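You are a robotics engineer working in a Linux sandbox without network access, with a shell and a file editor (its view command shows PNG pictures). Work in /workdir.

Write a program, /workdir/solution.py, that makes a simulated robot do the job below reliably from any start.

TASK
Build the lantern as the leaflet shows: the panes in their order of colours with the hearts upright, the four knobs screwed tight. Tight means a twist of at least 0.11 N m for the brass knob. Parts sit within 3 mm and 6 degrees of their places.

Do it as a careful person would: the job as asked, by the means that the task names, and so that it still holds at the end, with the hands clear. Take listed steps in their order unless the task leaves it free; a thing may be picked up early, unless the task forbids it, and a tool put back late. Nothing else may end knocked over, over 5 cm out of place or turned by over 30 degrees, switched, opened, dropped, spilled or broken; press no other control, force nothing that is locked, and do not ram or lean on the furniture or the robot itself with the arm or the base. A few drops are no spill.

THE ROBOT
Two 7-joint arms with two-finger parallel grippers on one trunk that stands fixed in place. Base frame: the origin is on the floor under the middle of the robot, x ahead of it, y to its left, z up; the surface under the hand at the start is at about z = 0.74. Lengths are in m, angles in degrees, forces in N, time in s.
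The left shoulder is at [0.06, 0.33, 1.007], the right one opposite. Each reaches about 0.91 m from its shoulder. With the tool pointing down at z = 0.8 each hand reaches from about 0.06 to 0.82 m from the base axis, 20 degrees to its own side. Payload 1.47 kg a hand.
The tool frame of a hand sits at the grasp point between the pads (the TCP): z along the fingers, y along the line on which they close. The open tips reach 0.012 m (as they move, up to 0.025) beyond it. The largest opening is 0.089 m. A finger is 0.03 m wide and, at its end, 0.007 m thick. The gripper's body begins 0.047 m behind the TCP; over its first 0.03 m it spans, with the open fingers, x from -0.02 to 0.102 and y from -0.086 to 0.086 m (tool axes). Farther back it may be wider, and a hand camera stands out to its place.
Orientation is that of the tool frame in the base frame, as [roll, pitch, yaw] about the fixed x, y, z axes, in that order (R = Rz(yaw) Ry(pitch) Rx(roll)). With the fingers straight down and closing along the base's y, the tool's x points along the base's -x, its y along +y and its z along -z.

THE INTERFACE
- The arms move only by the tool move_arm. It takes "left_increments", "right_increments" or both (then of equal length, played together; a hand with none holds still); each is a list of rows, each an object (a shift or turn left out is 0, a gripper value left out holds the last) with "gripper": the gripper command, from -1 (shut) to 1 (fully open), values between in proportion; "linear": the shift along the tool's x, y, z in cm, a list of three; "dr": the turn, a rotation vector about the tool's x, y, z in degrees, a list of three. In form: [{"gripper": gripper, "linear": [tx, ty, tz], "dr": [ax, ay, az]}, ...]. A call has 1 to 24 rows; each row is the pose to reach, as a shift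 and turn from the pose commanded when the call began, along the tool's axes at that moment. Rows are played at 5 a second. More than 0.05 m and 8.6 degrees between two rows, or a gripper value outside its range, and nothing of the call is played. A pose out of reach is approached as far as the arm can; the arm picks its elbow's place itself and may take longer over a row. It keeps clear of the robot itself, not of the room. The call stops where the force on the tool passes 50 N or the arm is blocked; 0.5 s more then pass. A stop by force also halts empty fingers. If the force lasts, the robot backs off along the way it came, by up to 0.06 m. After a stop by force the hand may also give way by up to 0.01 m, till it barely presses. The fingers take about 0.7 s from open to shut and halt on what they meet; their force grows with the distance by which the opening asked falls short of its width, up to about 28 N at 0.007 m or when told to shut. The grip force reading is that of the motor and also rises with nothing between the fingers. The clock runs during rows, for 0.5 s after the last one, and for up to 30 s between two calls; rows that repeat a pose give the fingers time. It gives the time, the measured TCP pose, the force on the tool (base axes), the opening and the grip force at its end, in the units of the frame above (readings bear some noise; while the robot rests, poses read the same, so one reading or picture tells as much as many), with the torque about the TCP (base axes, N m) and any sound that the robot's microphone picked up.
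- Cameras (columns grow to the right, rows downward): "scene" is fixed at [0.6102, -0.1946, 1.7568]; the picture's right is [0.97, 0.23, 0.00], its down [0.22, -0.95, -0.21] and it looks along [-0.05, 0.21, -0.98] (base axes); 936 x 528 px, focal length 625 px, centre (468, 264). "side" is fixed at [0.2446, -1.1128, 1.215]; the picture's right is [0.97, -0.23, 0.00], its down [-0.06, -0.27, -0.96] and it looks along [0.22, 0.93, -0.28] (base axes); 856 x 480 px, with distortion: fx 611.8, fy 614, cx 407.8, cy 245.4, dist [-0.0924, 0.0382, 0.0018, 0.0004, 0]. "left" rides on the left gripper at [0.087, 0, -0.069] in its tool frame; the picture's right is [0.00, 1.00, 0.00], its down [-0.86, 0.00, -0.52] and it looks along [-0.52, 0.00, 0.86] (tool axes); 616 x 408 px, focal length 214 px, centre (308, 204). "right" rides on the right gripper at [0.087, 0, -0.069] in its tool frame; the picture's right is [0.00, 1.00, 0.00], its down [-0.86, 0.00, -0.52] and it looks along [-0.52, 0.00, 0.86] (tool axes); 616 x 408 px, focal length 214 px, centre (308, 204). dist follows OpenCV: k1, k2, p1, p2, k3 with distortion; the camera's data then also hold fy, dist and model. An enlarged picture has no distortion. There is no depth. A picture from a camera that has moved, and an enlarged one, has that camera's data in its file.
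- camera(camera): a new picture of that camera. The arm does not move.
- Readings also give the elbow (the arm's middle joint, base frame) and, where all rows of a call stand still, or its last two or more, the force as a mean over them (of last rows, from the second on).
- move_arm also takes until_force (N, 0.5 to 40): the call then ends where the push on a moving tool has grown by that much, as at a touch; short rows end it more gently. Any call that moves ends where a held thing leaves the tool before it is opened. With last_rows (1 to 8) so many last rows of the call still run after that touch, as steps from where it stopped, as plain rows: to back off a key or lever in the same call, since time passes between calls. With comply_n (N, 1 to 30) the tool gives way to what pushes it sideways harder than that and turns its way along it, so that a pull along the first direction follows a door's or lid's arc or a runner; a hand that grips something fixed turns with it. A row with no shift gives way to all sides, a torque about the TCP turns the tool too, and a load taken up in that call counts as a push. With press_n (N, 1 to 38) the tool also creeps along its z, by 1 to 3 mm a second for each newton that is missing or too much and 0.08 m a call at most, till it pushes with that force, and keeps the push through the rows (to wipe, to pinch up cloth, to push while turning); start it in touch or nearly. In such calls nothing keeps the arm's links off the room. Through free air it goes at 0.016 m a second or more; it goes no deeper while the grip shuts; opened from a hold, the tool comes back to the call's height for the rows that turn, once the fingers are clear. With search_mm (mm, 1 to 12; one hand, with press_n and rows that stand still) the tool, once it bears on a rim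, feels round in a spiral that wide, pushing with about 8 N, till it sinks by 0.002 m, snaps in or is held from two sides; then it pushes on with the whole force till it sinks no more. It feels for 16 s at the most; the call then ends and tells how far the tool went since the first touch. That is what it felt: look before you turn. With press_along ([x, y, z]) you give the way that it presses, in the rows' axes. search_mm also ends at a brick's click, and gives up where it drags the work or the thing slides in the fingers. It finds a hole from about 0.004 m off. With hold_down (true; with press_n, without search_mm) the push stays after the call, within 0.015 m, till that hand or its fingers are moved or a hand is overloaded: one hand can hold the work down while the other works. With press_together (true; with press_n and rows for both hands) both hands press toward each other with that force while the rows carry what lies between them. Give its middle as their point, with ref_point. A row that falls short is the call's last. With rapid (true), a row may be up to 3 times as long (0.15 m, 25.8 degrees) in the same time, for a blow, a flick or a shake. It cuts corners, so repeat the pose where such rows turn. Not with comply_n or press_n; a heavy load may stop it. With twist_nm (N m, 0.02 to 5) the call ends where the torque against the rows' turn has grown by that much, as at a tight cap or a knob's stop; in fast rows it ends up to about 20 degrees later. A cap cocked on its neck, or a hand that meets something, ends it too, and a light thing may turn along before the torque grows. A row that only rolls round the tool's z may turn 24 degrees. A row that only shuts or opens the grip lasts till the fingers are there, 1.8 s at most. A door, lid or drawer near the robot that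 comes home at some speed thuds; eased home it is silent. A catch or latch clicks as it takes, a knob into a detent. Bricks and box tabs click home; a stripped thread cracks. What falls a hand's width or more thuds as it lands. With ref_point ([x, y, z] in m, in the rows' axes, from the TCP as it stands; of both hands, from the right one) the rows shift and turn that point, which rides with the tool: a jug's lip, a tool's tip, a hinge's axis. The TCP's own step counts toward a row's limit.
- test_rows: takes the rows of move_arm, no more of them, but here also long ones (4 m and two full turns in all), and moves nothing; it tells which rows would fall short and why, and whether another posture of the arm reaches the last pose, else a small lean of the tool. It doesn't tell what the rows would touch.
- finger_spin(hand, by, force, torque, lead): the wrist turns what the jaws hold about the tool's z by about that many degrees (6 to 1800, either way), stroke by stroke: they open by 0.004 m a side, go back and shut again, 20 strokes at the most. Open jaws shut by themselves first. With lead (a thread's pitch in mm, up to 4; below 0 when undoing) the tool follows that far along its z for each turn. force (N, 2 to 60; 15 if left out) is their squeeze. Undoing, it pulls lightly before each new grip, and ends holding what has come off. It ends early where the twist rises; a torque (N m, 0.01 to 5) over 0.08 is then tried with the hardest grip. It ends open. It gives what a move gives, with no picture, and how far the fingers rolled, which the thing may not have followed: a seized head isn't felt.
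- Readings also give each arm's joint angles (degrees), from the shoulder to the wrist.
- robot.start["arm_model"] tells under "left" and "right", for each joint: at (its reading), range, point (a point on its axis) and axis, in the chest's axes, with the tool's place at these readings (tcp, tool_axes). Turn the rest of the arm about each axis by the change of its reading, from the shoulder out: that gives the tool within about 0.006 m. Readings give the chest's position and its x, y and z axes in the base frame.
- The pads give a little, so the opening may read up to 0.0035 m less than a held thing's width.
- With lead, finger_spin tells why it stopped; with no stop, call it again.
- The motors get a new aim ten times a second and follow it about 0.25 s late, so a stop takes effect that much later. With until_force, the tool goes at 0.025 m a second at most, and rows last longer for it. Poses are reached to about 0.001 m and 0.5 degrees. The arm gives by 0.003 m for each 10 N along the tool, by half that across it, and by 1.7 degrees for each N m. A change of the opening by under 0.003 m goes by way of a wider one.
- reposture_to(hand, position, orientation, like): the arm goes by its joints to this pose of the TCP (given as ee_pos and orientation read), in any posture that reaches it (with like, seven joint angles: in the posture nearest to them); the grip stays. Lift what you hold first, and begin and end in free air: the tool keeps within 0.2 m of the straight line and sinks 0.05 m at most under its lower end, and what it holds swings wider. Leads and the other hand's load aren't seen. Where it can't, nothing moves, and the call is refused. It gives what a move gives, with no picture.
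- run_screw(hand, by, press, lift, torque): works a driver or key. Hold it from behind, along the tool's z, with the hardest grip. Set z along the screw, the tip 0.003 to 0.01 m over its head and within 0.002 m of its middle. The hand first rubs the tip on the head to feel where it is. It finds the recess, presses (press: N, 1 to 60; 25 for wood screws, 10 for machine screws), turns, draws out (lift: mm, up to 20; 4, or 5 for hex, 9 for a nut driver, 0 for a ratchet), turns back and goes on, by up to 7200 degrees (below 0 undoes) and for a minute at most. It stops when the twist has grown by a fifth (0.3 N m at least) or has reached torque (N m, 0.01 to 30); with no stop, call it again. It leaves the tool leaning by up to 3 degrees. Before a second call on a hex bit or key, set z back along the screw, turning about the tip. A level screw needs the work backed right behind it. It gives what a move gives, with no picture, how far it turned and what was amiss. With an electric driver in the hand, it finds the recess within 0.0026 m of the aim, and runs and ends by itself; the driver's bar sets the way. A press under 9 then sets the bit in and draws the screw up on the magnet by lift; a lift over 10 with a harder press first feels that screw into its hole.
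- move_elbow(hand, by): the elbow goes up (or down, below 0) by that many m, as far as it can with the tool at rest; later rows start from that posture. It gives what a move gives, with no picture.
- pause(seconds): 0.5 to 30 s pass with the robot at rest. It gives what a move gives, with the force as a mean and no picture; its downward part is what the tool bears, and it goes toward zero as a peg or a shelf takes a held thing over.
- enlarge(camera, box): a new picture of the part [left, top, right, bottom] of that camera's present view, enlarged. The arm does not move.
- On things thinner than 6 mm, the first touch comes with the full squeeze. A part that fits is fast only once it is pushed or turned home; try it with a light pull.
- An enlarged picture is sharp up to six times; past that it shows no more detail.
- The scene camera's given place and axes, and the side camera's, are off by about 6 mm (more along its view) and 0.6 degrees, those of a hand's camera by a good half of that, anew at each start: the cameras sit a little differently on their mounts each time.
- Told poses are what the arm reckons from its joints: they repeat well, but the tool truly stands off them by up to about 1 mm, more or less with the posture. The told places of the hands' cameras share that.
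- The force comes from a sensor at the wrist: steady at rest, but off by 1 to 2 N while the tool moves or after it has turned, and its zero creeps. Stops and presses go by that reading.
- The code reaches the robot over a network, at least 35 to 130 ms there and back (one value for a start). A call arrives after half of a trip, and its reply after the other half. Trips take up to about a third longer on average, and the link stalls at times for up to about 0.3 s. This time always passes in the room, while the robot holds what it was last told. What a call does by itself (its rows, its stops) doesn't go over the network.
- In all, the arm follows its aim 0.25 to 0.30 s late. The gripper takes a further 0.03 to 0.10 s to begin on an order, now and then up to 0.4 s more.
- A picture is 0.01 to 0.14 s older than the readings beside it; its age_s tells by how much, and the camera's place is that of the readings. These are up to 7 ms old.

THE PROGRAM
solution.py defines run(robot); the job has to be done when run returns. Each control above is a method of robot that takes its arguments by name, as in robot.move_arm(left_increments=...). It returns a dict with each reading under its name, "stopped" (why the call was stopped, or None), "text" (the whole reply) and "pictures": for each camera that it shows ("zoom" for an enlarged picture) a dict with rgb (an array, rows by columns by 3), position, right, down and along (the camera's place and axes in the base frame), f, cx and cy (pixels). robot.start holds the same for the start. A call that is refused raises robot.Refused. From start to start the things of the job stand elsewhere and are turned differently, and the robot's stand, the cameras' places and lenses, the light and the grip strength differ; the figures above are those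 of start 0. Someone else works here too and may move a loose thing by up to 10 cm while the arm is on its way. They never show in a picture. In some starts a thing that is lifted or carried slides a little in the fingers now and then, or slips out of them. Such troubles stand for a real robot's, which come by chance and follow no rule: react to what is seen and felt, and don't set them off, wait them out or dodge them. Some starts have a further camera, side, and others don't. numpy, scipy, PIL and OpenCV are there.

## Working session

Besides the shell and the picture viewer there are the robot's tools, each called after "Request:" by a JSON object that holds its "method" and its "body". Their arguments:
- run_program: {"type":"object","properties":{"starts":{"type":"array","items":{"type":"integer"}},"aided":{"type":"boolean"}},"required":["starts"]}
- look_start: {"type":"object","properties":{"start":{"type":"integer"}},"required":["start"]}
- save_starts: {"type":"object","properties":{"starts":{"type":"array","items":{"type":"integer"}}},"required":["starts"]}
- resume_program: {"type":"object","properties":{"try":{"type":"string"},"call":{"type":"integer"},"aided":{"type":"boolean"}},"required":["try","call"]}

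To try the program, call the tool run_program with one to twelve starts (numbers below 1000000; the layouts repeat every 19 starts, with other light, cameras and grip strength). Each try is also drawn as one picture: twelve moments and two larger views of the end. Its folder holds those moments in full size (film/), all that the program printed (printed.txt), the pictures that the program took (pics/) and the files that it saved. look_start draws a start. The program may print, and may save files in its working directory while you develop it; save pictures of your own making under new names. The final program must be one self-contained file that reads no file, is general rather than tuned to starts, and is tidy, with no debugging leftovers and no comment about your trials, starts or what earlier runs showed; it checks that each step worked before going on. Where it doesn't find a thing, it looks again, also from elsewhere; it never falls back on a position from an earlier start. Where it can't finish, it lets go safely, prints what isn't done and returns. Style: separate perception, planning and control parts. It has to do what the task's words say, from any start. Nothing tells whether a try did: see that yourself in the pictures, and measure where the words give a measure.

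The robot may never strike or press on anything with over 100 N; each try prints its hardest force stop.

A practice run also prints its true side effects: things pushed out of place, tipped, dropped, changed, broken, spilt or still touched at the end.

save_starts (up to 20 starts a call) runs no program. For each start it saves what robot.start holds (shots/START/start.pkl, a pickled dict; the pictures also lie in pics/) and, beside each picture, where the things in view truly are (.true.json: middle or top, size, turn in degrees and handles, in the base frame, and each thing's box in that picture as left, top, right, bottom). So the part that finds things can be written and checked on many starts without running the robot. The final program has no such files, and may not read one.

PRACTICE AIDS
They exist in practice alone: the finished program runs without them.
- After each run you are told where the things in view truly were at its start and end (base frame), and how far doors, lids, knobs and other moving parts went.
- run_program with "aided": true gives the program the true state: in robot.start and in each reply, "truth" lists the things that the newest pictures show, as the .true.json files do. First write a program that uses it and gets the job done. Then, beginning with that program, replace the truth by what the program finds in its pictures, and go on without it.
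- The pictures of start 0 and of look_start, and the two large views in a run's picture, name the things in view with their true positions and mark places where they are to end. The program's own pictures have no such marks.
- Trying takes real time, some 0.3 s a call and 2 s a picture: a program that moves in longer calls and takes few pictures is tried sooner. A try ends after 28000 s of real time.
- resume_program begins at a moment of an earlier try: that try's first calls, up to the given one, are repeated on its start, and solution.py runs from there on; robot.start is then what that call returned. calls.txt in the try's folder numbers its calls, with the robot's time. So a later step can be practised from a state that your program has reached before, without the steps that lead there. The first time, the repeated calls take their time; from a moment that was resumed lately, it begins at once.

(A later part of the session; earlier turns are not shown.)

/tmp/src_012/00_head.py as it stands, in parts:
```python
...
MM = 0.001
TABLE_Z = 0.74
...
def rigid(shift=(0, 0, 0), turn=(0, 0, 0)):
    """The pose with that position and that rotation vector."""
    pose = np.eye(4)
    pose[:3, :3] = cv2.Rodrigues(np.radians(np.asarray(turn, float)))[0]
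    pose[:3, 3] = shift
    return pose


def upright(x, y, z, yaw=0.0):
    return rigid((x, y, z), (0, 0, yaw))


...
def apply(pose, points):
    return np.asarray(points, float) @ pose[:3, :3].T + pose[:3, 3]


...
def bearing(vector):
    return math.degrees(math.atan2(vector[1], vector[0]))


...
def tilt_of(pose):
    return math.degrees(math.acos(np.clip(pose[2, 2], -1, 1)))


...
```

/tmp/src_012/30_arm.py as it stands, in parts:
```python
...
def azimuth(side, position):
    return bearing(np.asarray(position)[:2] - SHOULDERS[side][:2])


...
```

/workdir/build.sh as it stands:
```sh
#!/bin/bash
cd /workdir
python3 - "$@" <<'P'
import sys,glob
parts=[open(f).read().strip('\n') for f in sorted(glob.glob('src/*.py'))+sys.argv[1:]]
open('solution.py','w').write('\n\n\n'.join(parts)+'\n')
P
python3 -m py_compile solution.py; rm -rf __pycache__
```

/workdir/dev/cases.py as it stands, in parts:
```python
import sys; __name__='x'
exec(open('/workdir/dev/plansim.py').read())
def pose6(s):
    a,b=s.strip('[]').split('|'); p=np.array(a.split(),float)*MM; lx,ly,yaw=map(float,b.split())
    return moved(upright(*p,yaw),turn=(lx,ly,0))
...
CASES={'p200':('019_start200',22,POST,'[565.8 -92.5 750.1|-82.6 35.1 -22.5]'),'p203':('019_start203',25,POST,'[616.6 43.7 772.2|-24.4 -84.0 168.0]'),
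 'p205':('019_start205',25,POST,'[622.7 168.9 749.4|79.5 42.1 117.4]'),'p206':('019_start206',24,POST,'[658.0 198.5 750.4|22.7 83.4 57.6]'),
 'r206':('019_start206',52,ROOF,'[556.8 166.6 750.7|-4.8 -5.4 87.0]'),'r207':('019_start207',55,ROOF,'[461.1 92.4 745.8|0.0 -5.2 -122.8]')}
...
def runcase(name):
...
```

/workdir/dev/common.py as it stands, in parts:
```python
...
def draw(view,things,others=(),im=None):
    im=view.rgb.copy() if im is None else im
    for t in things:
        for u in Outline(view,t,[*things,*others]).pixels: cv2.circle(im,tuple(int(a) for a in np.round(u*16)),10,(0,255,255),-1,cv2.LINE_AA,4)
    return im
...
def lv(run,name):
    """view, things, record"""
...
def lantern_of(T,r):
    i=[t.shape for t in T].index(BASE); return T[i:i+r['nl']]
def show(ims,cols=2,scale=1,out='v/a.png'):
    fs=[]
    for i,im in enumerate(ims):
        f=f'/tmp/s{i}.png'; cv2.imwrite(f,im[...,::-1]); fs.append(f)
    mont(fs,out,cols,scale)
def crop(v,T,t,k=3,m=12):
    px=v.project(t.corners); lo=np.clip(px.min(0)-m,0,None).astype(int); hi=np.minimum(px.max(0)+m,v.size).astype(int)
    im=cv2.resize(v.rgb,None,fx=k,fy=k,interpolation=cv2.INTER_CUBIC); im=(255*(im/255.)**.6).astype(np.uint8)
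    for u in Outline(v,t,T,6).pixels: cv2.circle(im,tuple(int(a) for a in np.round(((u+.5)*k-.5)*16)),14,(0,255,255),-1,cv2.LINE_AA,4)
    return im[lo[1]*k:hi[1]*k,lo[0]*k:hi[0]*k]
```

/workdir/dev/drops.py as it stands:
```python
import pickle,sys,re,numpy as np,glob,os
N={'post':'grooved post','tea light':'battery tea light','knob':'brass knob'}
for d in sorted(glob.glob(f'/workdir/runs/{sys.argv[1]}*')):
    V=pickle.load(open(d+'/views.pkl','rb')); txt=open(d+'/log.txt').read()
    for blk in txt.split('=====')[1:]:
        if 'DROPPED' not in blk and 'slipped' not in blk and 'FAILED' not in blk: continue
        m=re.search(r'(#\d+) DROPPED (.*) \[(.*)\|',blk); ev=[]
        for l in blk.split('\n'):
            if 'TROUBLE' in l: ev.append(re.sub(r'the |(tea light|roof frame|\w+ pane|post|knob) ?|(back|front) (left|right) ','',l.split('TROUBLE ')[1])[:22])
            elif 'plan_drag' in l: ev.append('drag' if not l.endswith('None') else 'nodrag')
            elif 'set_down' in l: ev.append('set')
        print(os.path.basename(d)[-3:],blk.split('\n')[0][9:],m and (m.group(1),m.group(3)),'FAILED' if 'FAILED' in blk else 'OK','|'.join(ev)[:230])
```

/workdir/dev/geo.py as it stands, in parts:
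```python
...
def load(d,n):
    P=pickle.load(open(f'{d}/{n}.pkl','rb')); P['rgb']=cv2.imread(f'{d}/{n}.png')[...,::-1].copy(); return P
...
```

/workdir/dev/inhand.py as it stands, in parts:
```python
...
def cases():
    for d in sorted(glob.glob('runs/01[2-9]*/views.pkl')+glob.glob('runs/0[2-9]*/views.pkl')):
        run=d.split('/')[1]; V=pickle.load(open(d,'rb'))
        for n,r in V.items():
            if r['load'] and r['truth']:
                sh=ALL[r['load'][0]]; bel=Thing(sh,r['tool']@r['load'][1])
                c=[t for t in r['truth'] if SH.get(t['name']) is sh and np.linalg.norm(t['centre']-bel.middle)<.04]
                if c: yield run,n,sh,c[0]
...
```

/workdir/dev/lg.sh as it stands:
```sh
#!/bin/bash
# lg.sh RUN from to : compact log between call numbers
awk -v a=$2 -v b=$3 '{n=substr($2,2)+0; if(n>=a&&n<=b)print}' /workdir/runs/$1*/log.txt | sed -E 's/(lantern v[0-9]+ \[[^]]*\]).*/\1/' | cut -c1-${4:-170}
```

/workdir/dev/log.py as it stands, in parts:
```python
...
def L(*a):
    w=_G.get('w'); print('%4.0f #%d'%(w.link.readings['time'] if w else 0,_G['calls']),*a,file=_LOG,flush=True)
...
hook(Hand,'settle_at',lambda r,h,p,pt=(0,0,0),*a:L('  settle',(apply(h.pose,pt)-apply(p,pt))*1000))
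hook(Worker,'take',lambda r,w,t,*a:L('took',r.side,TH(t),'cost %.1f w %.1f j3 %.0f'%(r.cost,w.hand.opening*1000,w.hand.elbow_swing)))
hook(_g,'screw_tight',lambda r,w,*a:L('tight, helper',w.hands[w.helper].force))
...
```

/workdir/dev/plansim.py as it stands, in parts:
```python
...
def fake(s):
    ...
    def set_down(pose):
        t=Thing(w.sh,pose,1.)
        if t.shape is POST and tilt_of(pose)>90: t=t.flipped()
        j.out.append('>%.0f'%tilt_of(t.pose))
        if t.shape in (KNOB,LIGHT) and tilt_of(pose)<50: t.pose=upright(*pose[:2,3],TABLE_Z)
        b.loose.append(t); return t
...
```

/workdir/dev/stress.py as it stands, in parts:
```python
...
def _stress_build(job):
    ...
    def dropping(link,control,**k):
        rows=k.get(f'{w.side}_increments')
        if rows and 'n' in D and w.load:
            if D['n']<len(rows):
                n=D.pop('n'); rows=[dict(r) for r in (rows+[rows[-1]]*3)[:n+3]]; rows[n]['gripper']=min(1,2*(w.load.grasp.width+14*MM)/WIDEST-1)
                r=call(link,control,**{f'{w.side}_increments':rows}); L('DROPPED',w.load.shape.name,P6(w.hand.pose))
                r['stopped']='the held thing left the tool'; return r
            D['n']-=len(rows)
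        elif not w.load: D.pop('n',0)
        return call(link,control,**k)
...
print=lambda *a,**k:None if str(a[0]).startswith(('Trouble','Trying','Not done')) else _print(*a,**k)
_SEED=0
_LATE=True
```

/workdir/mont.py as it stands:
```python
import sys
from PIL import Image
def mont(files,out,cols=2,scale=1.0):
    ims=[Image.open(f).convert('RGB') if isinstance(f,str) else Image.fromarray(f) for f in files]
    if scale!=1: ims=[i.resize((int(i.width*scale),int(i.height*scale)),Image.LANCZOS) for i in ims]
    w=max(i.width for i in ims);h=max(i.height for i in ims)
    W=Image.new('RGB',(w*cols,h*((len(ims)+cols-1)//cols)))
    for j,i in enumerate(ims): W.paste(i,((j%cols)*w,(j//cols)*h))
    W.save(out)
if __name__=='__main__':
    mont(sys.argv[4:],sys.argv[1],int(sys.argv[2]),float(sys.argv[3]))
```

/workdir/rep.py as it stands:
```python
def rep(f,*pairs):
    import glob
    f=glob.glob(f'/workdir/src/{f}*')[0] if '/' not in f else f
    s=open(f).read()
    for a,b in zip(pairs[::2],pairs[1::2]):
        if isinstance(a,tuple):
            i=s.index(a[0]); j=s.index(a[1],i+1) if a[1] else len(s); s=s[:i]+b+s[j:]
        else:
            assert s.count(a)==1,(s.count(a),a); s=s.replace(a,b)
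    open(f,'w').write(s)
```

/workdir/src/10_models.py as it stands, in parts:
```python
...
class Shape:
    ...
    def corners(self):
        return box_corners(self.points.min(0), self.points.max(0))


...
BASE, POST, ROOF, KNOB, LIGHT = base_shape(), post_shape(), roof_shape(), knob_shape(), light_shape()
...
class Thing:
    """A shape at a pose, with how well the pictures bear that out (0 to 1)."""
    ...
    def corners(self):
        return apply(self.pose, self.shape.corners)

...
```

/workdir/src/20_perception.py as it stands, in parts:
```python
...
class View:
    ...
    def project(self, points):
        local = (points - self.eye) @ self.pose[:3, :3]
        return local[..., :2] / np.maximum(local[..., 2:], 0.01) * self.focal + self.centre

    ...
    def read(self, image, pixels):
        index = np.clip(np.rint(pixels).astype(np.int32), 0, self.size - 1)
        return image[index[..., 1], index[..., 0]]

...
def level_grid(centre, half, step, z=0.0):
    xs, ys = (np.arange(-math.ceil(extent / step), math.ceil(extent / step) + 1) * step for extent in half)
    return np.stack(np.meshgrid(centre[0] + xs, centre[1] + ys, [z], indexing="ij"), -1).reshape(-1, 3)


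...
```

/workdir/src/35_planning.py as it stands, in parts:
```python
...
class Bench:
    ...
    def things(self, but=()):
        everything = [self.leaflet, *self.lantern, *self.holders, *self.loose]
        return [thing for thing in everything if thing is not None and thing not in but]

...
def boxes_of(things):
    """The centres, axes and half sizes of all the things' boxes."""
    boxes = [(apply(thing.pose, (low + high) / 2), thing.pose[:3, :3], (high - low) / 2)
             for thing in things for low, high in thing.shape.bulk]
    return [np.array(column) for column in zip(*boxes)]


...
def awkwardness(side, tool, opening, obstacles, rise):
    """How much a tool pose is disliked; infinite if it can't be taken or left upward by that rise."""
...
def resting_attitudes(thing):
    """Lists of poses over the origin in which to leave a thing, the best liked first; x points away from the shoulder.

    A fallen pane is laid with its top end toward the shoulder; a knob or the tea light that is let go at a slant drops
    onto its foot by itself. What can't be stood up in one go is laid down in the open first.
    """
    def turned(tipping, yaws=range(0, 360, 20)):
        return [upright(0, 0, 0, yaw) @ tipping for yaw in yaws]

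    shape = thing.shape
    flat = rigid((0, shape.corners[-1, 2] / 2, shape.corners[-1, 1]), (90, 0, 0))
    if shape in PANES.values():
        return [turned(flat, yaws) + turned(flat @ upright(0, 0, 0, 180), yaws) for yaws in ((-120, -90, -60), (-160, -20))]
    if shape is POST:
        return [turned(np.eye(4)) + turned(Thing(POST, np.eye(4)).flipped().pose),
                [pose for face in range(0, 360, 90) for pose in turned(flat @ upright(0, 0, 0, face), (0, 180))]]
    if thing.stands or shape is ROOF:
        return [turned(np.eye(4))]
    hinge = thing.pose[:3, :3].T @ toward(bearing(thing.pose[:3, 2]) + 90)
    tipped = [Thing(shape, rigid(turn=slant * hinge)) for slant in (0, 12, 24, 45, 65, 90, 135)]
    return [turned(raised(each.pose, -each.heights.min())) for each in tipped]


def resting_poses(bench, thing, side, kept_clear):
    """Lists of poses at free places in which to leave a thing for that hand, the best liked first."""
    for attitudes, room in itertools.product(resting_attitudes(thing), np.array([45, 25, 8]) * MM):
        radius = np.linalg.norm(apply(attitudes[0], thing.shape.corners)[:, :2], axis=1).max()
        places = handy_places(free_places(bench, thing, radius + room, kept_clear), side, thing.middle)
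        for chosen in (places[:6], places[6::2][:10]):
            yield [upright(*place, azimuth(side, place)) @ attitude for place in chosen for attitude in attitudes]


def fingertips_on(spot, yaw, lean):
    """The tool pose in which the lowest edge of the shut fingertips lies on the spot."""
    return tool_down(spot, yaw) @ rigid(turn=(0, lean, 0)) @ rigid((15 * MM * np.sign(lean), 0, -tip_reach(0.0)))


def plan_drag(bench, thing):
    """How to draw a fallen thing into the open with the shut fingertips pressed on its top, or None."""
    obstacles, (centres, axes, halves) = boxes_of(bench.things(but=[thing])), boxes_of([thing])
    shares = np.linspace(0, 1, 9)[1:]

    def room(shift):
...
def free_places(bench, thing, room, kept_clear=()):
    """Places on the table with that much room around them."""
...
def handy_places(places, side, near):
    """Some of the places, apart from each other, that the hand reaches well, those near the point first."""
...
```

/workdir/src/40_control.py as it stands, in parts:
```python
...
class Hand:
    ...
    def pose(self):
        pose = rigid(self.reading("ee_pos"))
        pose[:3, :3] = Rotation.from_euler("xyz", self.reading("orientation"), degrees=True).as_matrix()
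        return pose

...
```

```bash
cd /workdir; dev/lg.sh 020_start209 825 890 190 | grep -E "pin_down|took|set_down|TROUB|inhand"; dev/lg.sh 020_start209 412 421 150;  dev/lg.sh 020_start209 449 455 150; dev/lg.sh 020_start209 1040 1134 150 | grep -E "roll|spin|tight|steady|sits|TROUB"; dev/lg.sh 020_start210 830 900 150 | grep -E "roll|spin|tight|steady|sits|TROUB"
```

```text
1673 #825 TROUBLE the knob slipped out of the fingers
1693 #845 pin_down v147 v148 knob [526.7 110.2 740.0|-0.0 0.0 0.0] 0.00 -> knob [526.1 109.9 740.5|-0.7 0.4 121.0] 0.91 tilt 1
1715 #853 took left knob [526.5 109.9 740.8|-0.5 0.1 121.0] 0.00 cost 5.5 w 22.0 j3 5
1725 #856 inhand v151 d [-0.1  0.  -0.5] [-0.  0. -0.] 0.66
1740 #861 set_down [540.0 -110.0 740.0|-0.0 -0.0 -115.4]
1750 #866 pin_down v152 v153 knob [540.0 -110.0 740.0|-0.0 -0.0 -115.4] 0.00 -> knob [540.4 -111.3 740.0|-0.5 0.3 20.1] 0.96 tilt 1
1775 #875 took left knob [540.6 -111.0 741.0|0.1 -0.0 20.1] 0.00 cost 2.7 w 21.5 j3 22
1776 #877 inhand v156 d [-0.5 -0.1 -1.3] [ 0. -0.  0.] 0.70
1788 #884 set_down [540.0 -110.0 740.0|-0.0 0.0 -95.4]
1797 #888 pin_down v157 v158 knob [540.0 -110.0 740.0|-0.0 0.0 -95.4] 0.00 -> knob [540.2 -109.8 740.0|-0.6 0.2 118.6] 0.98 tilt 1
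 893 #412 pin_down v076 v077 knob [680.0 -70.0 748.1|-64.7 -6.2 -177.2] 0.00 -> knob [684.3 -65.2 751.2|89.5 7.0 -176.4] 0.96 tilt 90
 912 #416   settle [-0.4 -0.1  0.2]
 915 #417   feel False off [ 0.2  0.6 -0.6] F [-0.3 -0.3  0.4] w 32.8
 918 #419 took right knob [684.4 -65.5 750.9|89.1 7.0 -176.5] 0.00 cost 8.5 w 23.2 j3 38
 922 #421 STOP stopped in row 2 (right hand): the held thing left the tool; the commanded pose is now the measured one
 922 #421 TROUBLE the knob slipped out of the fingers
 977 #449 took right knob [686.7 -34.6 766.5|-0.1 0.2 58.4] 0.00 cost 11.1 w 22.0 j3 18
 984 #452 inhand v083 d [-0.3 -0.1  0.2] [-0.  -0.4 -0. ] 0.77
 990 #453   settle [0.1 0.  0.4]
 992 #454 STOP stopped in row 6 (right hand): the held thing left the tool; the commanded pose is now the measured one
 992 #454   feel True off [-0.1  0.2 -0.1] F [ 0.1 -0.1  0.2] w 0.0
 993 #455 TROUBLE the knob slipped out of the fingers
2153 #1070 roll False 322 -> j7 -148 j3 15 [533.5  59.2 900.7] F [ 0.3 -0.3  0.9]
2161 #1077 sits True v196 [ 0.3 -0.4 -0.1] 0.80
2161 #1077 ===== tighten front left knob
2180 #1085 steady right [563.8 -48.8 892.2|54.4 -7.8 -98.2] [ 0.8  0.3 -0.3] F [-1.6 -1.6  7.8]
2185 #1089 sits True v197 [-0.3  0.2  0.4] 1.00
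2199 #1095 roll False 328 -> j7 -154 j3 47 [534.   61.  895.4] F [ 1.  -2.   0.4]
2210 #1099 roll False 322 -> j7 -154 j3 46 [533.8  60.9 895.9] F [-0.2 -0.7  0. ]
2222 #1103 roll False 322 -> j7 -153 j3 46 [534.   60.7 895.9] F [ 1.7 -1.9 -2. ]
2234 #1107 roll False 322 -> j7 -153 j3 46 [533.4  60.9 895.9] F [ 1.7 -1.9 -1.9]
2245 #1111 roll False 321 -> j7 -154 j3 45 [533.4  61.2 895.9] F [-0.2 -0.8  0.1]
2257 #1117 roll True 322 -> j7 -112 j3 38 [534.9  61.1 897.2] F [1.8 3.5 0.6]
2272 #1118 spin True 0.2 None [535.2  61.6 897. ] j7 -143
2272 #1118 tight, helper [-0.5  0.1  7.9]
2274 #1121 sits True v198 [-0.4 -0.4 -0. ] 0.96
1672 #834 roll False 316 -> j7 -148 j3 2 [509.5 109.4 899.8] F [-1.   3.4  0.8]
1681 #841 sits True v149 [-0.8 -0.  -0.1] 0.93
1681 #841 ===== tighten front left knob
1702 #849 steady right [530.9 -1.4 892.2|53.5 -12.7 -103.3] [ 0.2 -0.1 -0.1] F [-2.7 -0.4  7.9]
1708 #853 sits True v150 [-0.1  0.1  0.2] 0.91
1722 #860 roll False 330 -> j7 -162 j3 41 [509.2 110.  895.5] F [-3.3 -1.3  0.3]
1734 #864 roll False 329 -> j7 -161 j3 40 [510.1 110.  895.5] F [ 2.4 -2.1 -1.6]
1746 #868 roll False 329 -> j7 -162 j3 40 [509.5 109.9 895.7] F [-0.6 -0.3 -0.3]
1756 #872 roll False 329 -> j7 -161 j3 40 [510.3 109.9 895.7] F [-0.6 -0.7  0. ]
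1768 #876 roll False 330 -> j7 -161 j3 39 [509.8 109.9 895.3] F [ 0.3 -1.8 -2.3]
1780 #881 roll True 330 -> j7 -93 j3 32 [509.9 110.2 895.5] F [1.3 2.1 0.5]
1796 #882 spin True 0.2 None [509.3 109.8 895.6] j7 -95
1796 #882 tight, helper [-0.7  0.3  8.3]
1799 #885 sits True v151 [-0.4 -0.3 -0.5] 0.93
```

```bash
cd /workdir; python3 - <<'P'
from rep import rep
rep('35',
'''    tipped = [Thing(shape, rigid(turn=slant * hinge)) for slant in (0, 12, 24, 45, 65, 90, 135)]
''','''    slants = (0, 12, 22, 28) if shape is KNOB else (0, 20, 35, 50)
    tipped = [Thing(shape, rigid(turn=slant * hinge)) for slant in (*slants, 90, 65, 135)]
''',
('def resting_poses','def fingertips_on'),'''def resting_poses(bench, thing, side, kept_clear):
    """Lists of poses at free places in which to leave a thing for that hand, the best liked first."""
    obstacles = boxes_of(bench.things(but=[thing]))

    def can_be_taken(pose):
        """From straight above if it stands, and if it lies with the lean that it takes to stand it up."""
        spot, yaw = Thing(thing.shape, pose).middle, bearing(pose[:3, 2])
        stances = ((yaw, -35), (yaw + 180, 35)) if 60 < tilt_of(pose) < 170 else ((yaw, 0) for yaw in range(0, 360, 45))
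        return any(awkwardness(side, fingertips_on(spot, *stance), 50 * MM, obstacles, 30 * MM) < 4 for stance in stances)

    for attitudes, room in itertools.product(resting_attitudes(thing), np.array([45, 25, 8]) * MM):
        radius = np.linalg.norm(apply(attitudes[0], thing.shape.corners)[:, :2], axis=1).max()
        places = handy_places(free_places(bench, thing, radius + room, kept_clear), side, thing.middle)
        for chosen in (places[:6], places[6::2][:10]):
            poses = [upright(*place, azimuth(side, place)) @ attitude for place in chosen for attitude in attitudes]
            yield list(filter(can_be_taken, poses))


''')
rep('dev/log.py',"lambda r,w,t,*a:L('took'","lambda r,w,t,*a:r and L('took'")
rep('dev/stress.py',"[:n+3]]; rows[n]","[:min(n+3,24)]]; rows[n]")
rep('dev/plansim.py',"tilt_of(pose)<50: t.pose=upright(*pose[:2,3],TABLE_Z)","tilt_of(pose)<55: t.pose=upright(*pose[:2,3],TABLE_Z)\n        elif t.shape in (KNOB,LIGHT): t.pose=upright(*pose[:2,3],TABLE_Z+t.shape.corners[-1,0],bearing(pose[:3,2]))@rigid(turn=(0,90,0))")
P
python3 - <<'P'
exec(open('/workdir/dev/cases.py').read())
t=fingertips_on((0,0,0),0,-35); print('hand body at',apply(t,(0,0,-.1)))
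for c in CASES: runcase(c)
P
(python3 dev/mc.py knob 24 2 > /tmp/k.txt 2>&1 &  python3 dev/mc.py pane 14 1 > /tmp/p.txt 2>&1; wait); cut -c1-150 /tmp/k.txt /tmp/p.txt
```

```text
hand body at [0.06 0.   0.11]
p200 pL5/5>54 >0 pL4 >90 pL4/30>60 >0 pL1 | pL1 | pL1 | ok 6s
p203 pL3/4>3 >90 pL3/30>60 >0 pL1 | pL1 | ok 5s
p205 pL4 >90 pL4/30>60 >0 pL1 | pL1 | pL2 | pL1 | ok 3s
p206 pL8/47>49 >0 pL1 | pL1 | ok 1s
r206 rL3/7>0 | ok 0s
r207 rL1/5>0 | ok 0s
k207 kR4/30>15 >135 kR4/45>33 >12 kR0 | ok 12s
l203 tL11/0>43 >90 tL7/20>50 >20 tL1 | ok 3s
k201 kR11/45>33 >12 kR1 | ok 3s
15 back right knob [ 594. -192.] ax 147 pane rack 17 kR7 >90 kR4/45>33 >12 kR1 ok 15s
5 front right knob [ 505. -271.] ax 62 pane rack 52 kL8/20>58 >12 kL1 ok 6s
12 front left knob [592.  38.] ax 25 pane rack 4 kL11 >90 kR9/20>58 >12 kR1 ok 19s
17 back left knob [581.   5.] ax 142 base 17 kL13/45>45 >90 kR6/45>33 >12 kR1 ok 24s
7 front right knob [ 553. -155.] ax -76 pane rack 3 kR16/20>59 >12 kR1 ok 3s
9 front right knob [531. -77.] ax 49 pane rack 8 kL9 >90 kL5/45>33 >12 kR3 ok 21s
18 front left knob [754. -98.] ax -150 leaflet 14 kL12/45>27 >22 kR3 ok 9s
1 back right knob [554. -47.] ax 92 base 16 kR10/45>45 >90 kR4/45>33 >12 kR1 ok 20s
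18 front right knob [ 737. -183.] ax 69 knob 63 kR2 >90 kR7/20>58 >12 kR1 ok 16s
14 back right knob [605. -90.] ax -104 pane rack 20 kR14/20>59 >12 kR1 ok 8s
1 front right knob [514. -29.] ax -23 base 8 kL16/20>20 >90 kL4/45>33 >12 kL1 ok 17s
1 back right knob [652.  20.] ax 2 base 31 kR19/45>45 >90 kR4/45>33 >12 kR1 ok 17s
1 front right knob [492. -98.] ax 128 pane rack 31 kR14/20>59 >12 kR1 ok 5s
0 front left knob [ 657. -236.] ax 167 pane rack 12 kR8 >90 kR4/45>33 >12 kR1 ok 29s
3 back right knob [645. -74.] ax -2 base 28 drag[-15.  26.]/25 kR9/30>30 >90 kR4/45>33 >12 kR1 ok 26s
8 front right knob [ 506. -384.] ax -104 pane rack 111 kR6/45>33 >12 kR1 ok 6s
13 back left knob [632.  -9.] ax 12 base 26 drag[19. 23.]/25 kR15/30>30 >90 kR5/45>33 >12 kR1 ok 19s
3 back right knob [661. -81.] ax 131 pane rack 18 kR11/30>30 >90 kR4/45>33 >12 kR1 ok 17s
17 back right knob [ 667. -243.] ax -29 pane rack 9 kR9 >90 kR7/20>58 >12 kR1 ok 21s
5 back left knob [ 518. -273.] ax -7 pane rack 43 kR6/45>33 >12 kR1 ok 6s
2 back left knob [597. -56.] ax 75 pane rack 9 kL8/30>30 >90 kL4/45>33 >12 kL1 ok 24s
5 front right knob [ 542. -262.] ax 14 pane rack 23 kR14/20>59 >12 kR1 ok 6s
4 back right knob [ 427. -249.] ax -149 pane rack 88 kL5/45>33 >12 kR3 ok 9s
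6 back right knob [ 631. -105.] ax 68 pane rack 31 kR9/30>30 >90 kR4/45>33 >12 kR1 ok 20s
24 of 24
8 yellow pane [ 433. -119.] ax 104 base 14  FAIL no hand can bring the yellow pane to its place 1s
14 blue pane [636. -73.] ax -172 leaflet 2 bR12 >90 bR6/30>60 ok 1s
2 blue pane [ 702. -200.] ax -108 leaflet 8 bR9/30>60 ok 0s
6 green pane [472. -94.] ax 105 pane rack 3 gL10/30>60 ok 0s
1 green pane [663. -44.] ax -7 leaflet 15 kR3 >0 kR8 >0 drag[  0. -60.]/0 FAIL no hand can bring the green pane to its place 7s
3 green pane [ 520. -253.] ax 28 pane rack 27 drag[-59. -10.]/0 gR13/30>60 ok 1s
4 blue pane [ 719. -227.] ax -82 pane rack 4 bR8/30>60 ok 0s
7 red pane [629.  -7.] ax 35 leaflet 10 rL10/30>60 ok 0s
13 yellow pane [421. -79.] ax 61 pane rack 17 yL11/30>60 ok 0s
9 blue pane [ 631. -215.] ax -121 knob 1 bR9/30>60 ok 0s
5 green pane [667. -40.] ax 99 base 12 drag[10. 28.]/0 FAIL no hand can bring the green pane to its place 2s
17 green pane [432.  64.] ax 145 base 22 gL7/30>60 ok 0s
10 red pane [394.  87.] ax 59 base 23 rL10/30>60 ok 0s
4 blue pane [ 732. -239.] ax 142 leaflet 13 bR6 >90 bR8/30>60 ok 2s
11 of 14
```

```bash
cd /workdir; sed -i 's/^_LATE=True/_LATE=False/' dev/stress.py; ./build.sh dev/log.py dev/stress.py
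```

```text
(no output)
```

Request:
{"method": "run_program", "body": {"starts": [212,213,214,215], "aided": true}}

```text
start 212: the program ran to its end; ended at 788 s after 289 calls; force stops 0; side effects: none; picture: runs/021_start212/film.png
truly, at the start (base frame, m): lantern base middle [0.595, 0.024, 0.806], turned -90.0 degrees; grooved post middle [0.553, 0.217, 0.802], turned -79.0 degrees; grooved post middle [0.565, 0.158, 0.802], turned 11.0 degrees; grooved post middle [0.612, 0.229, 0.802], turned -79.0 degrees; grooved post middle [0.624, 0.17, 0.802], turned -169.0 degrees; red pane middle [0.61, -0.142, 0.799], turned -93.0 degrees; yellow pane middle [0.52, -0.137, 0.799], turned -93.0 degrees; blue pane middle [0.655, -0.145, 0.799], turned -93.0 degrees; green pane middle [0.565, -0.14, 0.799], turned -93.0 degrees; battery tea light middle [0.458, 0.166, 0.759], turned 118.0 degrees; roof frame middle [0.54, 0.346, 0.764], turned -69.0 degrees; brass knob middle [0.637, -0.07, 0.753], turned 141.0 degrees; brass knob middle [0.468, -0.175, 0.753], turned -54.0 degrees; brass knob middle [0.47, -0.023, 0.753], turned 100.0 degrees; brass knob middle [0.617, -0.285, 0.753], turned 74.0 degrees; roof rest middle [0.54, 0.346, 0.75], turned -69.0 degrees
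truly, at the end (base frame, m): lantern base middle [0.57, 0.019, 0.806], turned -90.0 degrees; grooved post middle [0.524, -0.026, 0.808], turned 0.0 degrees; grooved post middle [0.615, -0.027, 0.808], turned 89.0 degrees; grooved post middle [0.616, 0.063, 0.808], turned -180.0 degrees; grooved post middle [0.663, -0.026, 0.75], turned -170.0 degrees; red pane middle [0.61, -0.142, 0.799], turned -93.0 degrees; yellow pane middle [0.52, -0.137, 0.799], turned -93.0 degrees; blue pane middle [0.655, -0.145, 0.799], turned -93.0 degrees; green pane middle [0.565, -0.14, 0.799], turned -93.0 degrees; battery tea light middle [0.458, 0.166, 0.759], turned 118.0 degrees; roof frame middle [0.54, 0.346, 0.764], turned -69.0 degrees; brass knob middle [0.69, -0.25, 0.753], turned 134.0 degrees; brass knob middle [0.468, -0.175, 0.753], turned -54.0 degrees; brass knob middle [0.47, -0.023, 0.753], turned 100.0 degrees; brass knob middle [0.617, -0.285, 0.753], turned 74.0 degrees; roof rest middle [0.54, 0.346, 0.75], turned -69.0 degrees
FAILED front left post Trouble('no hand can bring the front left post to its place')

start 213: the program ran to its end; ended at 1291 s after 531 calls; force stops 0; side effects: none; picture: runs/021_start213/film.png
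truly, at the start (base frame, m): lantern base middle [0.599, 0.047, 0.806], turned -82.0 degrees; grooved post middle [0.587, 0.249, 0.802], turned -115.0 degrees; grooved post middle [0.561, 0.194, 0.802], turned -25.0 degrees; grooved post middle [0.641, 0.223, 0.802], turned -115.0 degrees; grooved post middle [0.616, 0.169, 0.802], turned 155.0 degrees; red pane middle [0.612, -0.151, 0.799], turned -88.0 degrees; yellow pane middle [0.522, -0.154, 0.799], turned -88.0 degrees; blue pane middle [0.657, -0.149, 0.799], turned -88.0 degrees; green pane middle [0.567, -0.152, 0.799], turned -88.0 degrees; battery tea light middle [0.454, 0.081, 0.759], turned -142.0 degrees; roof frame middle [0.543, 0.376, 0.764], turned -99.0 degrees; brass knob middle [0.473, 0.026, 0.753], turned -5.0 degrees; brass knob middle [0.464, -0.234, 0.753], turned 30.0 degrees; brass knob middle [0.63, -0.244, 0.753], turned -125.0 degrees; brass knob middle [0.508, -0.082, 0.753], turned -160.0 degrees; post stand middle [0.601, 0.209, 0.757], turned -115.0 degrees
truly, at the end (base frame, m): lantern base middle [0.575, 0.017, 0.806], turned -82.0 degrees; grooved post middle [0.614, 0.068, 0.808], turned -170.0 degrees; grooved post middle [0.537, -0.034, 0.808], turned 8.0 degrees; grooved post middle [0.626, -0.021, 0.808], turned 96.0 degrees; grooved post middle [0.524, 0.055, 0.808], turned 9.0 degrees; red pane middle [0.612, -0.151, 0.799], turned -88.0 degrees; yellow pane middle [0.522, -0.154, 0.799], turned -88.0 degrees; blue pane middle [0.62, 0.024, 0.807], turned -82.0 degrees; green pane middle [0.568, 0.017, 0.795], turned -27.0 degrees; battery tea light middle [0.576, 0.018, 0.777], turned -160.0 degrees; roof frame middle [0.543, 0.376, 0.764], turned -99.0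 degrees; brass knob middle [0.482, 0.16, 0.753], turned 5.0 degrees; brass knob middle [0.464, -0.234, 0.753], turned 30.0 degrees; brass knob middle [0.63, -0.244, 0.753], turned -125.0 degrees; brass knob middle [0.508, -0.082, 0.753], turned -160.0 degrees; roof rest middle [0.543, 0.376, 0.75], turned -99.0 degrees
FAILED green pane Trouble('no hand can bring the green pane to its place')

start 214: the program ran to its end; ended at 747 s after 314 calls; force stops 0; side effects: none; picture: runs/021_start214/film.png
truly, at the start (base frame, m): lantern base middle [0.659, -0.027, 0.806], turned -89.0 degrees; grooved post middle [0.592, 0.139, 0.802], turned -55.0 degrees; grooved post middle [0.626, 0.09, 0.802], turned 35.0 degrees; grooved post middle [0.641, 0.173, 0.802], turned -55.0 degrees; grooved post middle [0.675, 0.124, 0.802], turned -145.0 degrees; red pane middle [0.658, -0.173, 0.799], turned -77.0 degrees; yellow pane middle [0.571, -0.193, 0.799], turned -77.0 degrees; blue pane middle [0.702, -0.162, 0.799], turned -77.0 degrees; green pane middle [0.615, -0.183, 0.799], turned -77.0 degrees; battery tea light middle [0.521, 0.184, 0.759], turned -18.0 degrees; roof frame middle [0.677, 0.35, 0.764], turned -91.0 degrees; brass knob middle [0.52, -0.27, 0.753], turned 116.0 degrees; brass knob middle [0.515, -0.148, 0.753], turned -115.0 degrees; brass knob middle [0.721, -0.313, 0.753], turned -143.0 degrees; brass knob middle [0.539, -0.038, 0.753], turned 160.0 degrees; pane rack middle [0.636, -0.178, 0.754], turned -77.0 degrees
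truly, at the end (base frame, m): lantern base middle [0.55, -0.017, 0.806], turned -89.0 degrees; grooved post middle [0.597, 0.129, 0.814], turned -20.0 degrees; grooved post middle [0.626, 0.09, 0.802], turned 34.0 degrees; grooved post middle [0.595, 0.028, 0.808], turned -179.0 degrees; grooved post middle [0.596, -0.062, 0.808], turned 90.0 degrees; red pane middle [0.658, -0.173, 0.799], turned -77.0 degrees; yellow pane middle [0.571, -0.193, 0.799], turned -77.0 degrees; blue pane middle [0.702, -0.162, 0.799], turned -77.0 degrees; green pane middle [0.615, -0.183, 0.799], turned -77.0 degrees; battery tea light middle [0.521, 0.184, 0.759], turned -18.0 degrees; roof frame middle [0.677, 0.35, 0.764], turned -91.0 degrees; brass knob middle [0.52, -0.27, 0.753], turned 116.0 degrees; brass knob middle [0.63, -0.27, 0.753], turned 41.0 degrees; brass knob middle [0.721, -0.313, 0.753], turned -143.0 degrees; brass knob middle [0.53, 0.119, 0.753], turned 169.0 degrees
FAILED front right post Lost('the fingers met something on their way down')

start 215: the program ran to its end; ended at 1605 s after 640 calls; force stops 0; side effects: ln light on the floor; picture: runs/021_start215/film.png
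truly, at the start (base frame, m): lantern base middle [0.636, 0.036, 0.806], turned 47.0 degrees; grooved post middle [0.631, 0.226, 0.802], turned -92.0 degrees; grooved post middle [0.629, 0.166, 0.802], turned -2.0 degrees; grooved post middle [0.691, 0.224, 0.802], turned -92.0 degrees; grooved post middle [0.689, 0.164, 0.802], turned 178.0 degrees; red pane middle [0.6, -0.179, 0.799], turned -94.0 degrees; yellow pane middle [0.51, -0.172, 0.799], turned -94.0 degrees; blue pane middle [0.645, -0.183, 0.799], turned -94.0 degrees; green pane middle [0.555, -0.176, 0.799], turned -94.0 degrees; battery tea light middle [0.502, 0.26, 0.759], turned 174.0 degrees; roof frame middle [0.619, 0.355, 0.764], turned -100.0 degrees; brass knob middle [0.646, -0.111, 0.753], turned 144.0 degrees; brass knob middle [0.664, -0.265, 0.753], turned -24.0 degrees; brass knob middle [0.503, 0.006, 0.753], turned -100.0 degrees; brass knob middle [0.595, -0.295, 0.753], turned -132.0 degrees; pane rack middle [0.577, -0.177, 0.754], turned -94.0 degrees
truly, at the end (base frame, m): lantern base middle [0.578, -0.005, 0.806], turned 38.0 degrees; grooved post middle [0.57, -0.067, 0.808], turned 44.0 degrees; grooved post middle [0.586, 0.058, 0.808], turned -146.0 degrees; grooved post middle [0.641, -0.013, 0.808], turned 127.0 degrees; grooved post middle [0.516, 0.003, 0.808], turned -52.0 degrees; red pane middle [0.6, -0.179, 0.799], turned -94.0 degrees; yellow pane middle [0.51, -0.172, 0.799], turned -94.0 degrees; blue pane middle [0.645, -0.183, 0.799], turned -94.0 degrees; green pane middle [0.555, -0.176, 0.799], turned -94.0 degrees; battery tea light middle [0.905, -0.479, 0.018], turned 172.0 degrees; roof frame middle [0.619, 0.355, 0.764], turned -100.0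 degrees; brass knob middle [0.646, -0.111, 0.753], turned 144.0 degrees; brass knob middle [0.664, -0.265, 0.753], turned -24.0 degrees; brass knob middle [0.721, -0.27, 0.753], turned -166.0 degrees; brass knob middle [0.595, -0.295, 0.753], turned -132.0 degrees
FAILED tea light Lost('the tea light is not where it was seen')
```

```bash
cd /workdir; python3 dev/drops.py 021 | cut -c1-260; cat > dev/ends.py <<'P'
import sys; _a=sys.argv[1:]
exec(open('/workdir/dev/common.py').read())
ims=[]
for spec in _a:
    run,_,upto=spec.partition(':'); d=sorted(glob.glob(f'/workdir/runs/{run}*'))[0]; V=pickle.load(open(d+'/views.pkl','rb'))
    n=[k for k,r in V.items() if not r['side'] and int(k[1:])<=int(upto or 999)][-1]; v,T,r=lv(run,n); c=lantern_of(T,r)[0].middle
    px=v.project(level_grid(c,(.16,.22),.02,.78)); lo=np.clip(px.min(0),0,None).astype(int); hi=px.max(0).astype(int)
    im=v.rgb[lo[1]:hi[1],lo[0]:hi[0]]; k=480/max(im.shape); ims.append((255*(cv2.resize(im,None,fx=k,fy=k,interpolation=cv2.INTER_AREA)/255.)**.7).astype(np.uint8)); print(run,n)
show(ims,min(len(ims),4) if len(ims)!=4 else 2,1)
P
python3 dev/ends.py 021_start21{2,3,4,5}
```

```text
212 back left post ('#59', '616.4 63.2 980.1') OK slipped out of fingers
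212 back right post ('#75', '616.8 18.7 987.8') OK slipped out of fingers|nodrag|set|nodrag
212 front right post ('#149', '547.2 168.6 988.7') OK nodrag|slipped out of fingers|nodrag
212 front left post None FAILED nodrag|no hand can bring to i|nodrag|no hand can bring to i|nodrag|no hand can bring to i|nodrag|no hand can bring to i|nodrag|no hand can bring to i|nodrag|no hand can bring to i
213 back right post ('#78', '633.6 114.5 988.3') OK slipped out of fingers|fingers shut to 0 mm i|set|set
213 front right post ('#198', '536.1 -34.6 980.3') OK slipped out of fingers|doesn't sit in its pla|set
213 front left post ('#278', '580.0 126.4 988.3') OK slipped out of fingers|set
213 tea light ('#349', '573.8 16.7 915.3') OK slipped out of fingers
213 green pane ('#392', '569.6 29.8 987.8') FAILED slipped out of fingers|lantern is not where i|lantern is not where i|doesn't sit in its pla|set|no hand can bring to i|no hand can bring to i|no hand can bring to i|no hand can bring to i|no hand can bring to 
214 back left post ('#78', '641.0 173.5 962.6') OK slipped out of fingers
214 front right post ('#146', '592.2 139.3 988.6') FAILED slipped out of fingers|is not where it was se|fingers shut to 0 mm i|is not where it was se|fingers shut to 0 mm i|nodrag|set|nodrag|fingers met something 
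215 back right post ('#89', '666.7 119.1 987.9') OK slipped out of fingers|drag|has moved|set
215 front right post ('#194', '518.7 9.0 980.7') OK slipped out of fingers|doesn't sit in its pla|is not where it was se|nodrag|sticks on its way down|sticks on its way down|sticks on its way down|doesn't fit as it is h|set|has moved|nodrag|set|nodrag
215 front left post ('#454', '570.4 111.6 987.8') OK drag|set|slipped out of fingers|is not where it was se
215 tea light ('#526', '575.9 3.2 932.5') FAILED slipped out of fingers|doesn't sit in its pla|is not where it was se|is not where it was se|is not where it was se|is not where it was se|is not where it was se
021_start212 v051
021_start213 v095
021_start214 v042
021_start215 v115
```

View /workdir/v/a.png

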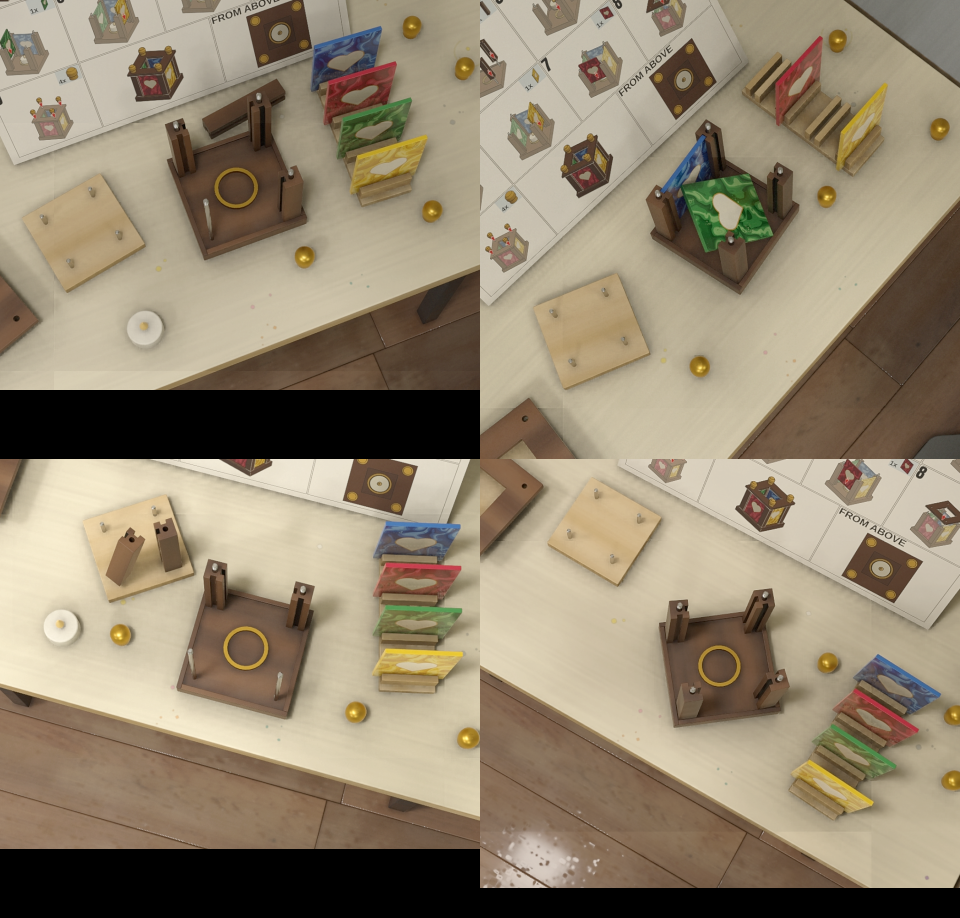

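```bash
cd /workdir; dev/lg.sh 021_start213 279 342 170 | grep -vE "settle|stock|feel"; echo; dev/lg.sh 021_start213 79 190 170 | grep -E "pin_down|took|set_down|TROUB";  echo; dev/lg.sh 021_start214 147 314 170 | grep -E "pin_down|took|set_down|TROUB"
```

```text
 714 #279 TROUBLE the post slipped out of the fingers
 722 #293 lantern v054 [0.47 -0.39 0.12|0.05 0.19 0.12]
 722 #293 seek True v054 post [536.6 59.5 766.0|-68.9 49.5 127.3] 0.00
 762 #299 pin_down v055 v056 post [536.6 59.5 766.0|-68.9 49.5 127.3] 0.00 -> post [600.0 135.0 752.1|57.1 -50.9 -25.7] 0.49 tilt 77
 795 #306 took left post [599.1 135.9 751.6|58.4 -51.8 -28.5] 0.00 cost 9.5 w 19.9 j3 40
 802 #309 inhand v058 d [0.  0.1 3.7] [ 0.   1.6 -0.1] 0.39
 817 #315 set_down [490.0 240.0 840.0|-0.0 0.0 -41.8]
 829 #320 pin_down v059 v060 post [490.0 240.0 740.0|-0.0 0.0 -131.8] 0.00 -> post [490.7 241.7 741.0|0.0 -0.0 49.3] 0.95 tilt 0
 844 #322 refind v061 post [491.0 241.1 739.6|0.1 -0.0 49.6] 0.93 [ 0.3 -0.6 -1.4]
 858 #328 took left post [490.9 242.0 740.9|0.1 -0.1 49.9] 0.00 cost 0.9 w 19.9 j3 102
 865 #331 inhand v063 d [-0.3  0.3 -1.9] [-0.1 -0.  -0. ] 0.81
 865 #331 lantern v063 [-0.34 0.14 -0.72|0.03 0.11 -0.13]
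 884 #340 lantern v064 [-0.40 -0.26 -0.94|0.05 0.18 -0.11]
 884 #340 sits True v064 [-0.1  0.2 -0.5] 0.95
 884 #340 ===== install tea light
 888 #342 refind v065 tea light [453.1 81.3 739.9|0.1 0.3 0.0] 0.86 [-0.4  0.7 -0.1]

 180 #79 TROUBLE the post slipped out of the fingers
 228 #99 pin_down v019 v020 post [758.0 171.9 770.1|-26.1 69.5 -81.8] 0.00 -> post [671.7 137.1 749.7|-21.9 37.3 3.1] 0.99 tilt 43
 260 #107 TROUBLE the fingers shut to 0 mm instead of 20
 310 #127 pin_down v023 v024 post [617.4 123.1 754.6|62.1 -63.8 135.1] 0.00 -> post [619.7 121.8 750.8|-63.1 63.9 43.8] 0.93 tilt 90
 350 #136 took left post [619.4 120.9 750.6|63.0 -63.9 -134.6] 0.00 cost 10.3 w 19.9 j3 26
 369 #143 set_down [681.6 300.0 750.0|-90.0 -2.9 91.8]
 378 #147 pin_down v027 v028 post [681.6 300.0 750.0|-90.0 -2.9 91.8] 0.00 -> post [682.8 300.6 750.7|-89.7 -3.5 92.0] 0.99 tilt 90
 404 #153 took left post [682.1 300.1 749.4|-89.8 -3.3 92.4] 0.00 cost 3.3 w 19.9 j3 3
 420 #161 set_down [700.0 390.0 740.0|0.0 0.0 45.4]
 428 #165 pin_down v031 v032 post [700.0 390.0 740.0|0.0 0.0 45.4] 0.00 -> post [699.3 391.7 740.9|0.0 0.1 46.1] 0.88 tilt 0
 459 #175 took left post [699.4 391.6 740.9|0.1 0.0 46.1] 0.00 cost 0.8 w 19.9 j3 24

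 306 #147 TROUBLE the post slipped out of the fingers
 354 #168 pin_down v029 v030 post [661.3 438.1 755.4|-3.3 -20.5 -90.4] 0.00 -> None None
 354 #168 TROUBLE the post is not where it was seen
 417 #189 pin_down v032 v033 post [588.7 -67.6 759.9|1.1 -82.0 -89.1] 0.00 -> post [491.5 -70.5 776.1|0.0 89.6 -83.9] 0.73 tilt 90
 457 #202 TROUBLE the fingers shut to 0 mm instead of 20
 507 #223 pin_down v036 v037 post [589.8 -67.6 760.3|1.2 -85.3 -89.1] 0.00 -> None None
 507 #223 TROUBLE the post is not where it was seen
 570 #244 pin_down v039 v040 post [581.8 -63.0 749.8|-0.2 -1.4 1.8] 0.00 -> post [503.4 -71.0 779.1|-0.1 89.7 5.8] 0.72 tilt 90
 609 #258 TROUBLE the fingers shut to 0 mm instead of 20
 658 #279 pin_down v043 v044 post [493.4 -68.9 757.0|-0.9 57.1 90.7] 0.00 -> post [594.7 -66.3 757.1|0.4 -89.4 -106.9] 0.28 tilt 89
 696 #289 took right knob [515.1 -147.9 740.6|0.2 0.1 0.0] 0.00 cost 1.9 w 21.6 j3 20
 722 #299 set_down [630.0 -270.0 740.0|-0.0 0.0 -54.0]
 736 #307 TROUBLE the fingers met something on their way down
```

```bash
cd /workdir; python3 - <<'P'
exec(open('/workdir/dev/cases.py').read())
R='021_start213'; ims=[]
t=Thing(POST,pose6('[490.9 242.0 740.9|0.1 -0.1 49.9]'))
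for n in (61,62):
    v,T,r=lv(R,n); ims.append(crop(v,[],t,2)); print([(x['centre'],x['yaw'],x['tilt']) for x in r['truth'] if 'post' in x['name']])
v,T,r=lv(R,64); ims.append((255*(v.rgb/255.)**.6).astype(np.uint8));print([(x['centre'],x['yaw'],x['tilt']) for x in r['truth'] if 'post' in x['name']])
v,T,r=lv(R,21); ims.append(draw(v,[Thing(POST,pose6('[671.7 137.1 749.7|-21.9 37.3 3.1]'))]));print([(x['centre'],x['yaw'],x['tilt']) for x in r['truth'] if 'post' in x['name']])
show(ims,4,.6)
P
dev/lg.sh 021_start213 99 107 170
```

```text
[([0.613, 0.067, 0.808], -171.0, 0), ([0.537, -0.034, 0.808], 8.0, 0), ([0.626, -0.021, 0.808], 98.0, 0), ([0.491, 0.242, 0.79], 139.0, 180), ([0.601, 0.209, 0.757], -115.0, 0)]
[([0.613, 0.067, 0.808], -171.0, 0), ([0.537, -0.034, 0.808], 8.0, 0), ([0.626, -0.021, 0.808], 98.0, 0), ([0.491, 0.242, 0.79], 139.0, 180), ([0.601, 0.209, 0.757], -115.0, 0)]
[([0.613, 0.067, 0.808], -171.0, 0), ([0.537, -0.034, 0.808], 8.0, 0), ([0.626, -0.021, 0.808], 98.0, 0), ([0.524, 0.055, 0.808], 9.0, 180), ([0.601, 0.209, 0.757], -115.0, 0)]
[([0.614, 0.067, 0.808], -172.0, 0), ([0.561, 0.194, 0.802], -25.0, 0), ([0.701, 0.156, 0.786], -5.0, 43), ([0.616, 0.169, 0.802], 155.0, 0)]
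 228 #99 pin_down v019 v020 post [758.0 171.9 770.1|-26.1 69.5 -81.8] 0.00 -> post [671.7 137.1 749.7|-21.9 37.3 3.1] 0.99 tilt 43
 252 #103   settle [-0.3  0.2  0.1]
 255 #104   feel False off [0.1 0.5 0.4] F [-0.1  0.   0. ] w 29.3
 260 #107 TROUBLE the fingers shut to 0 mm instead of 20
```

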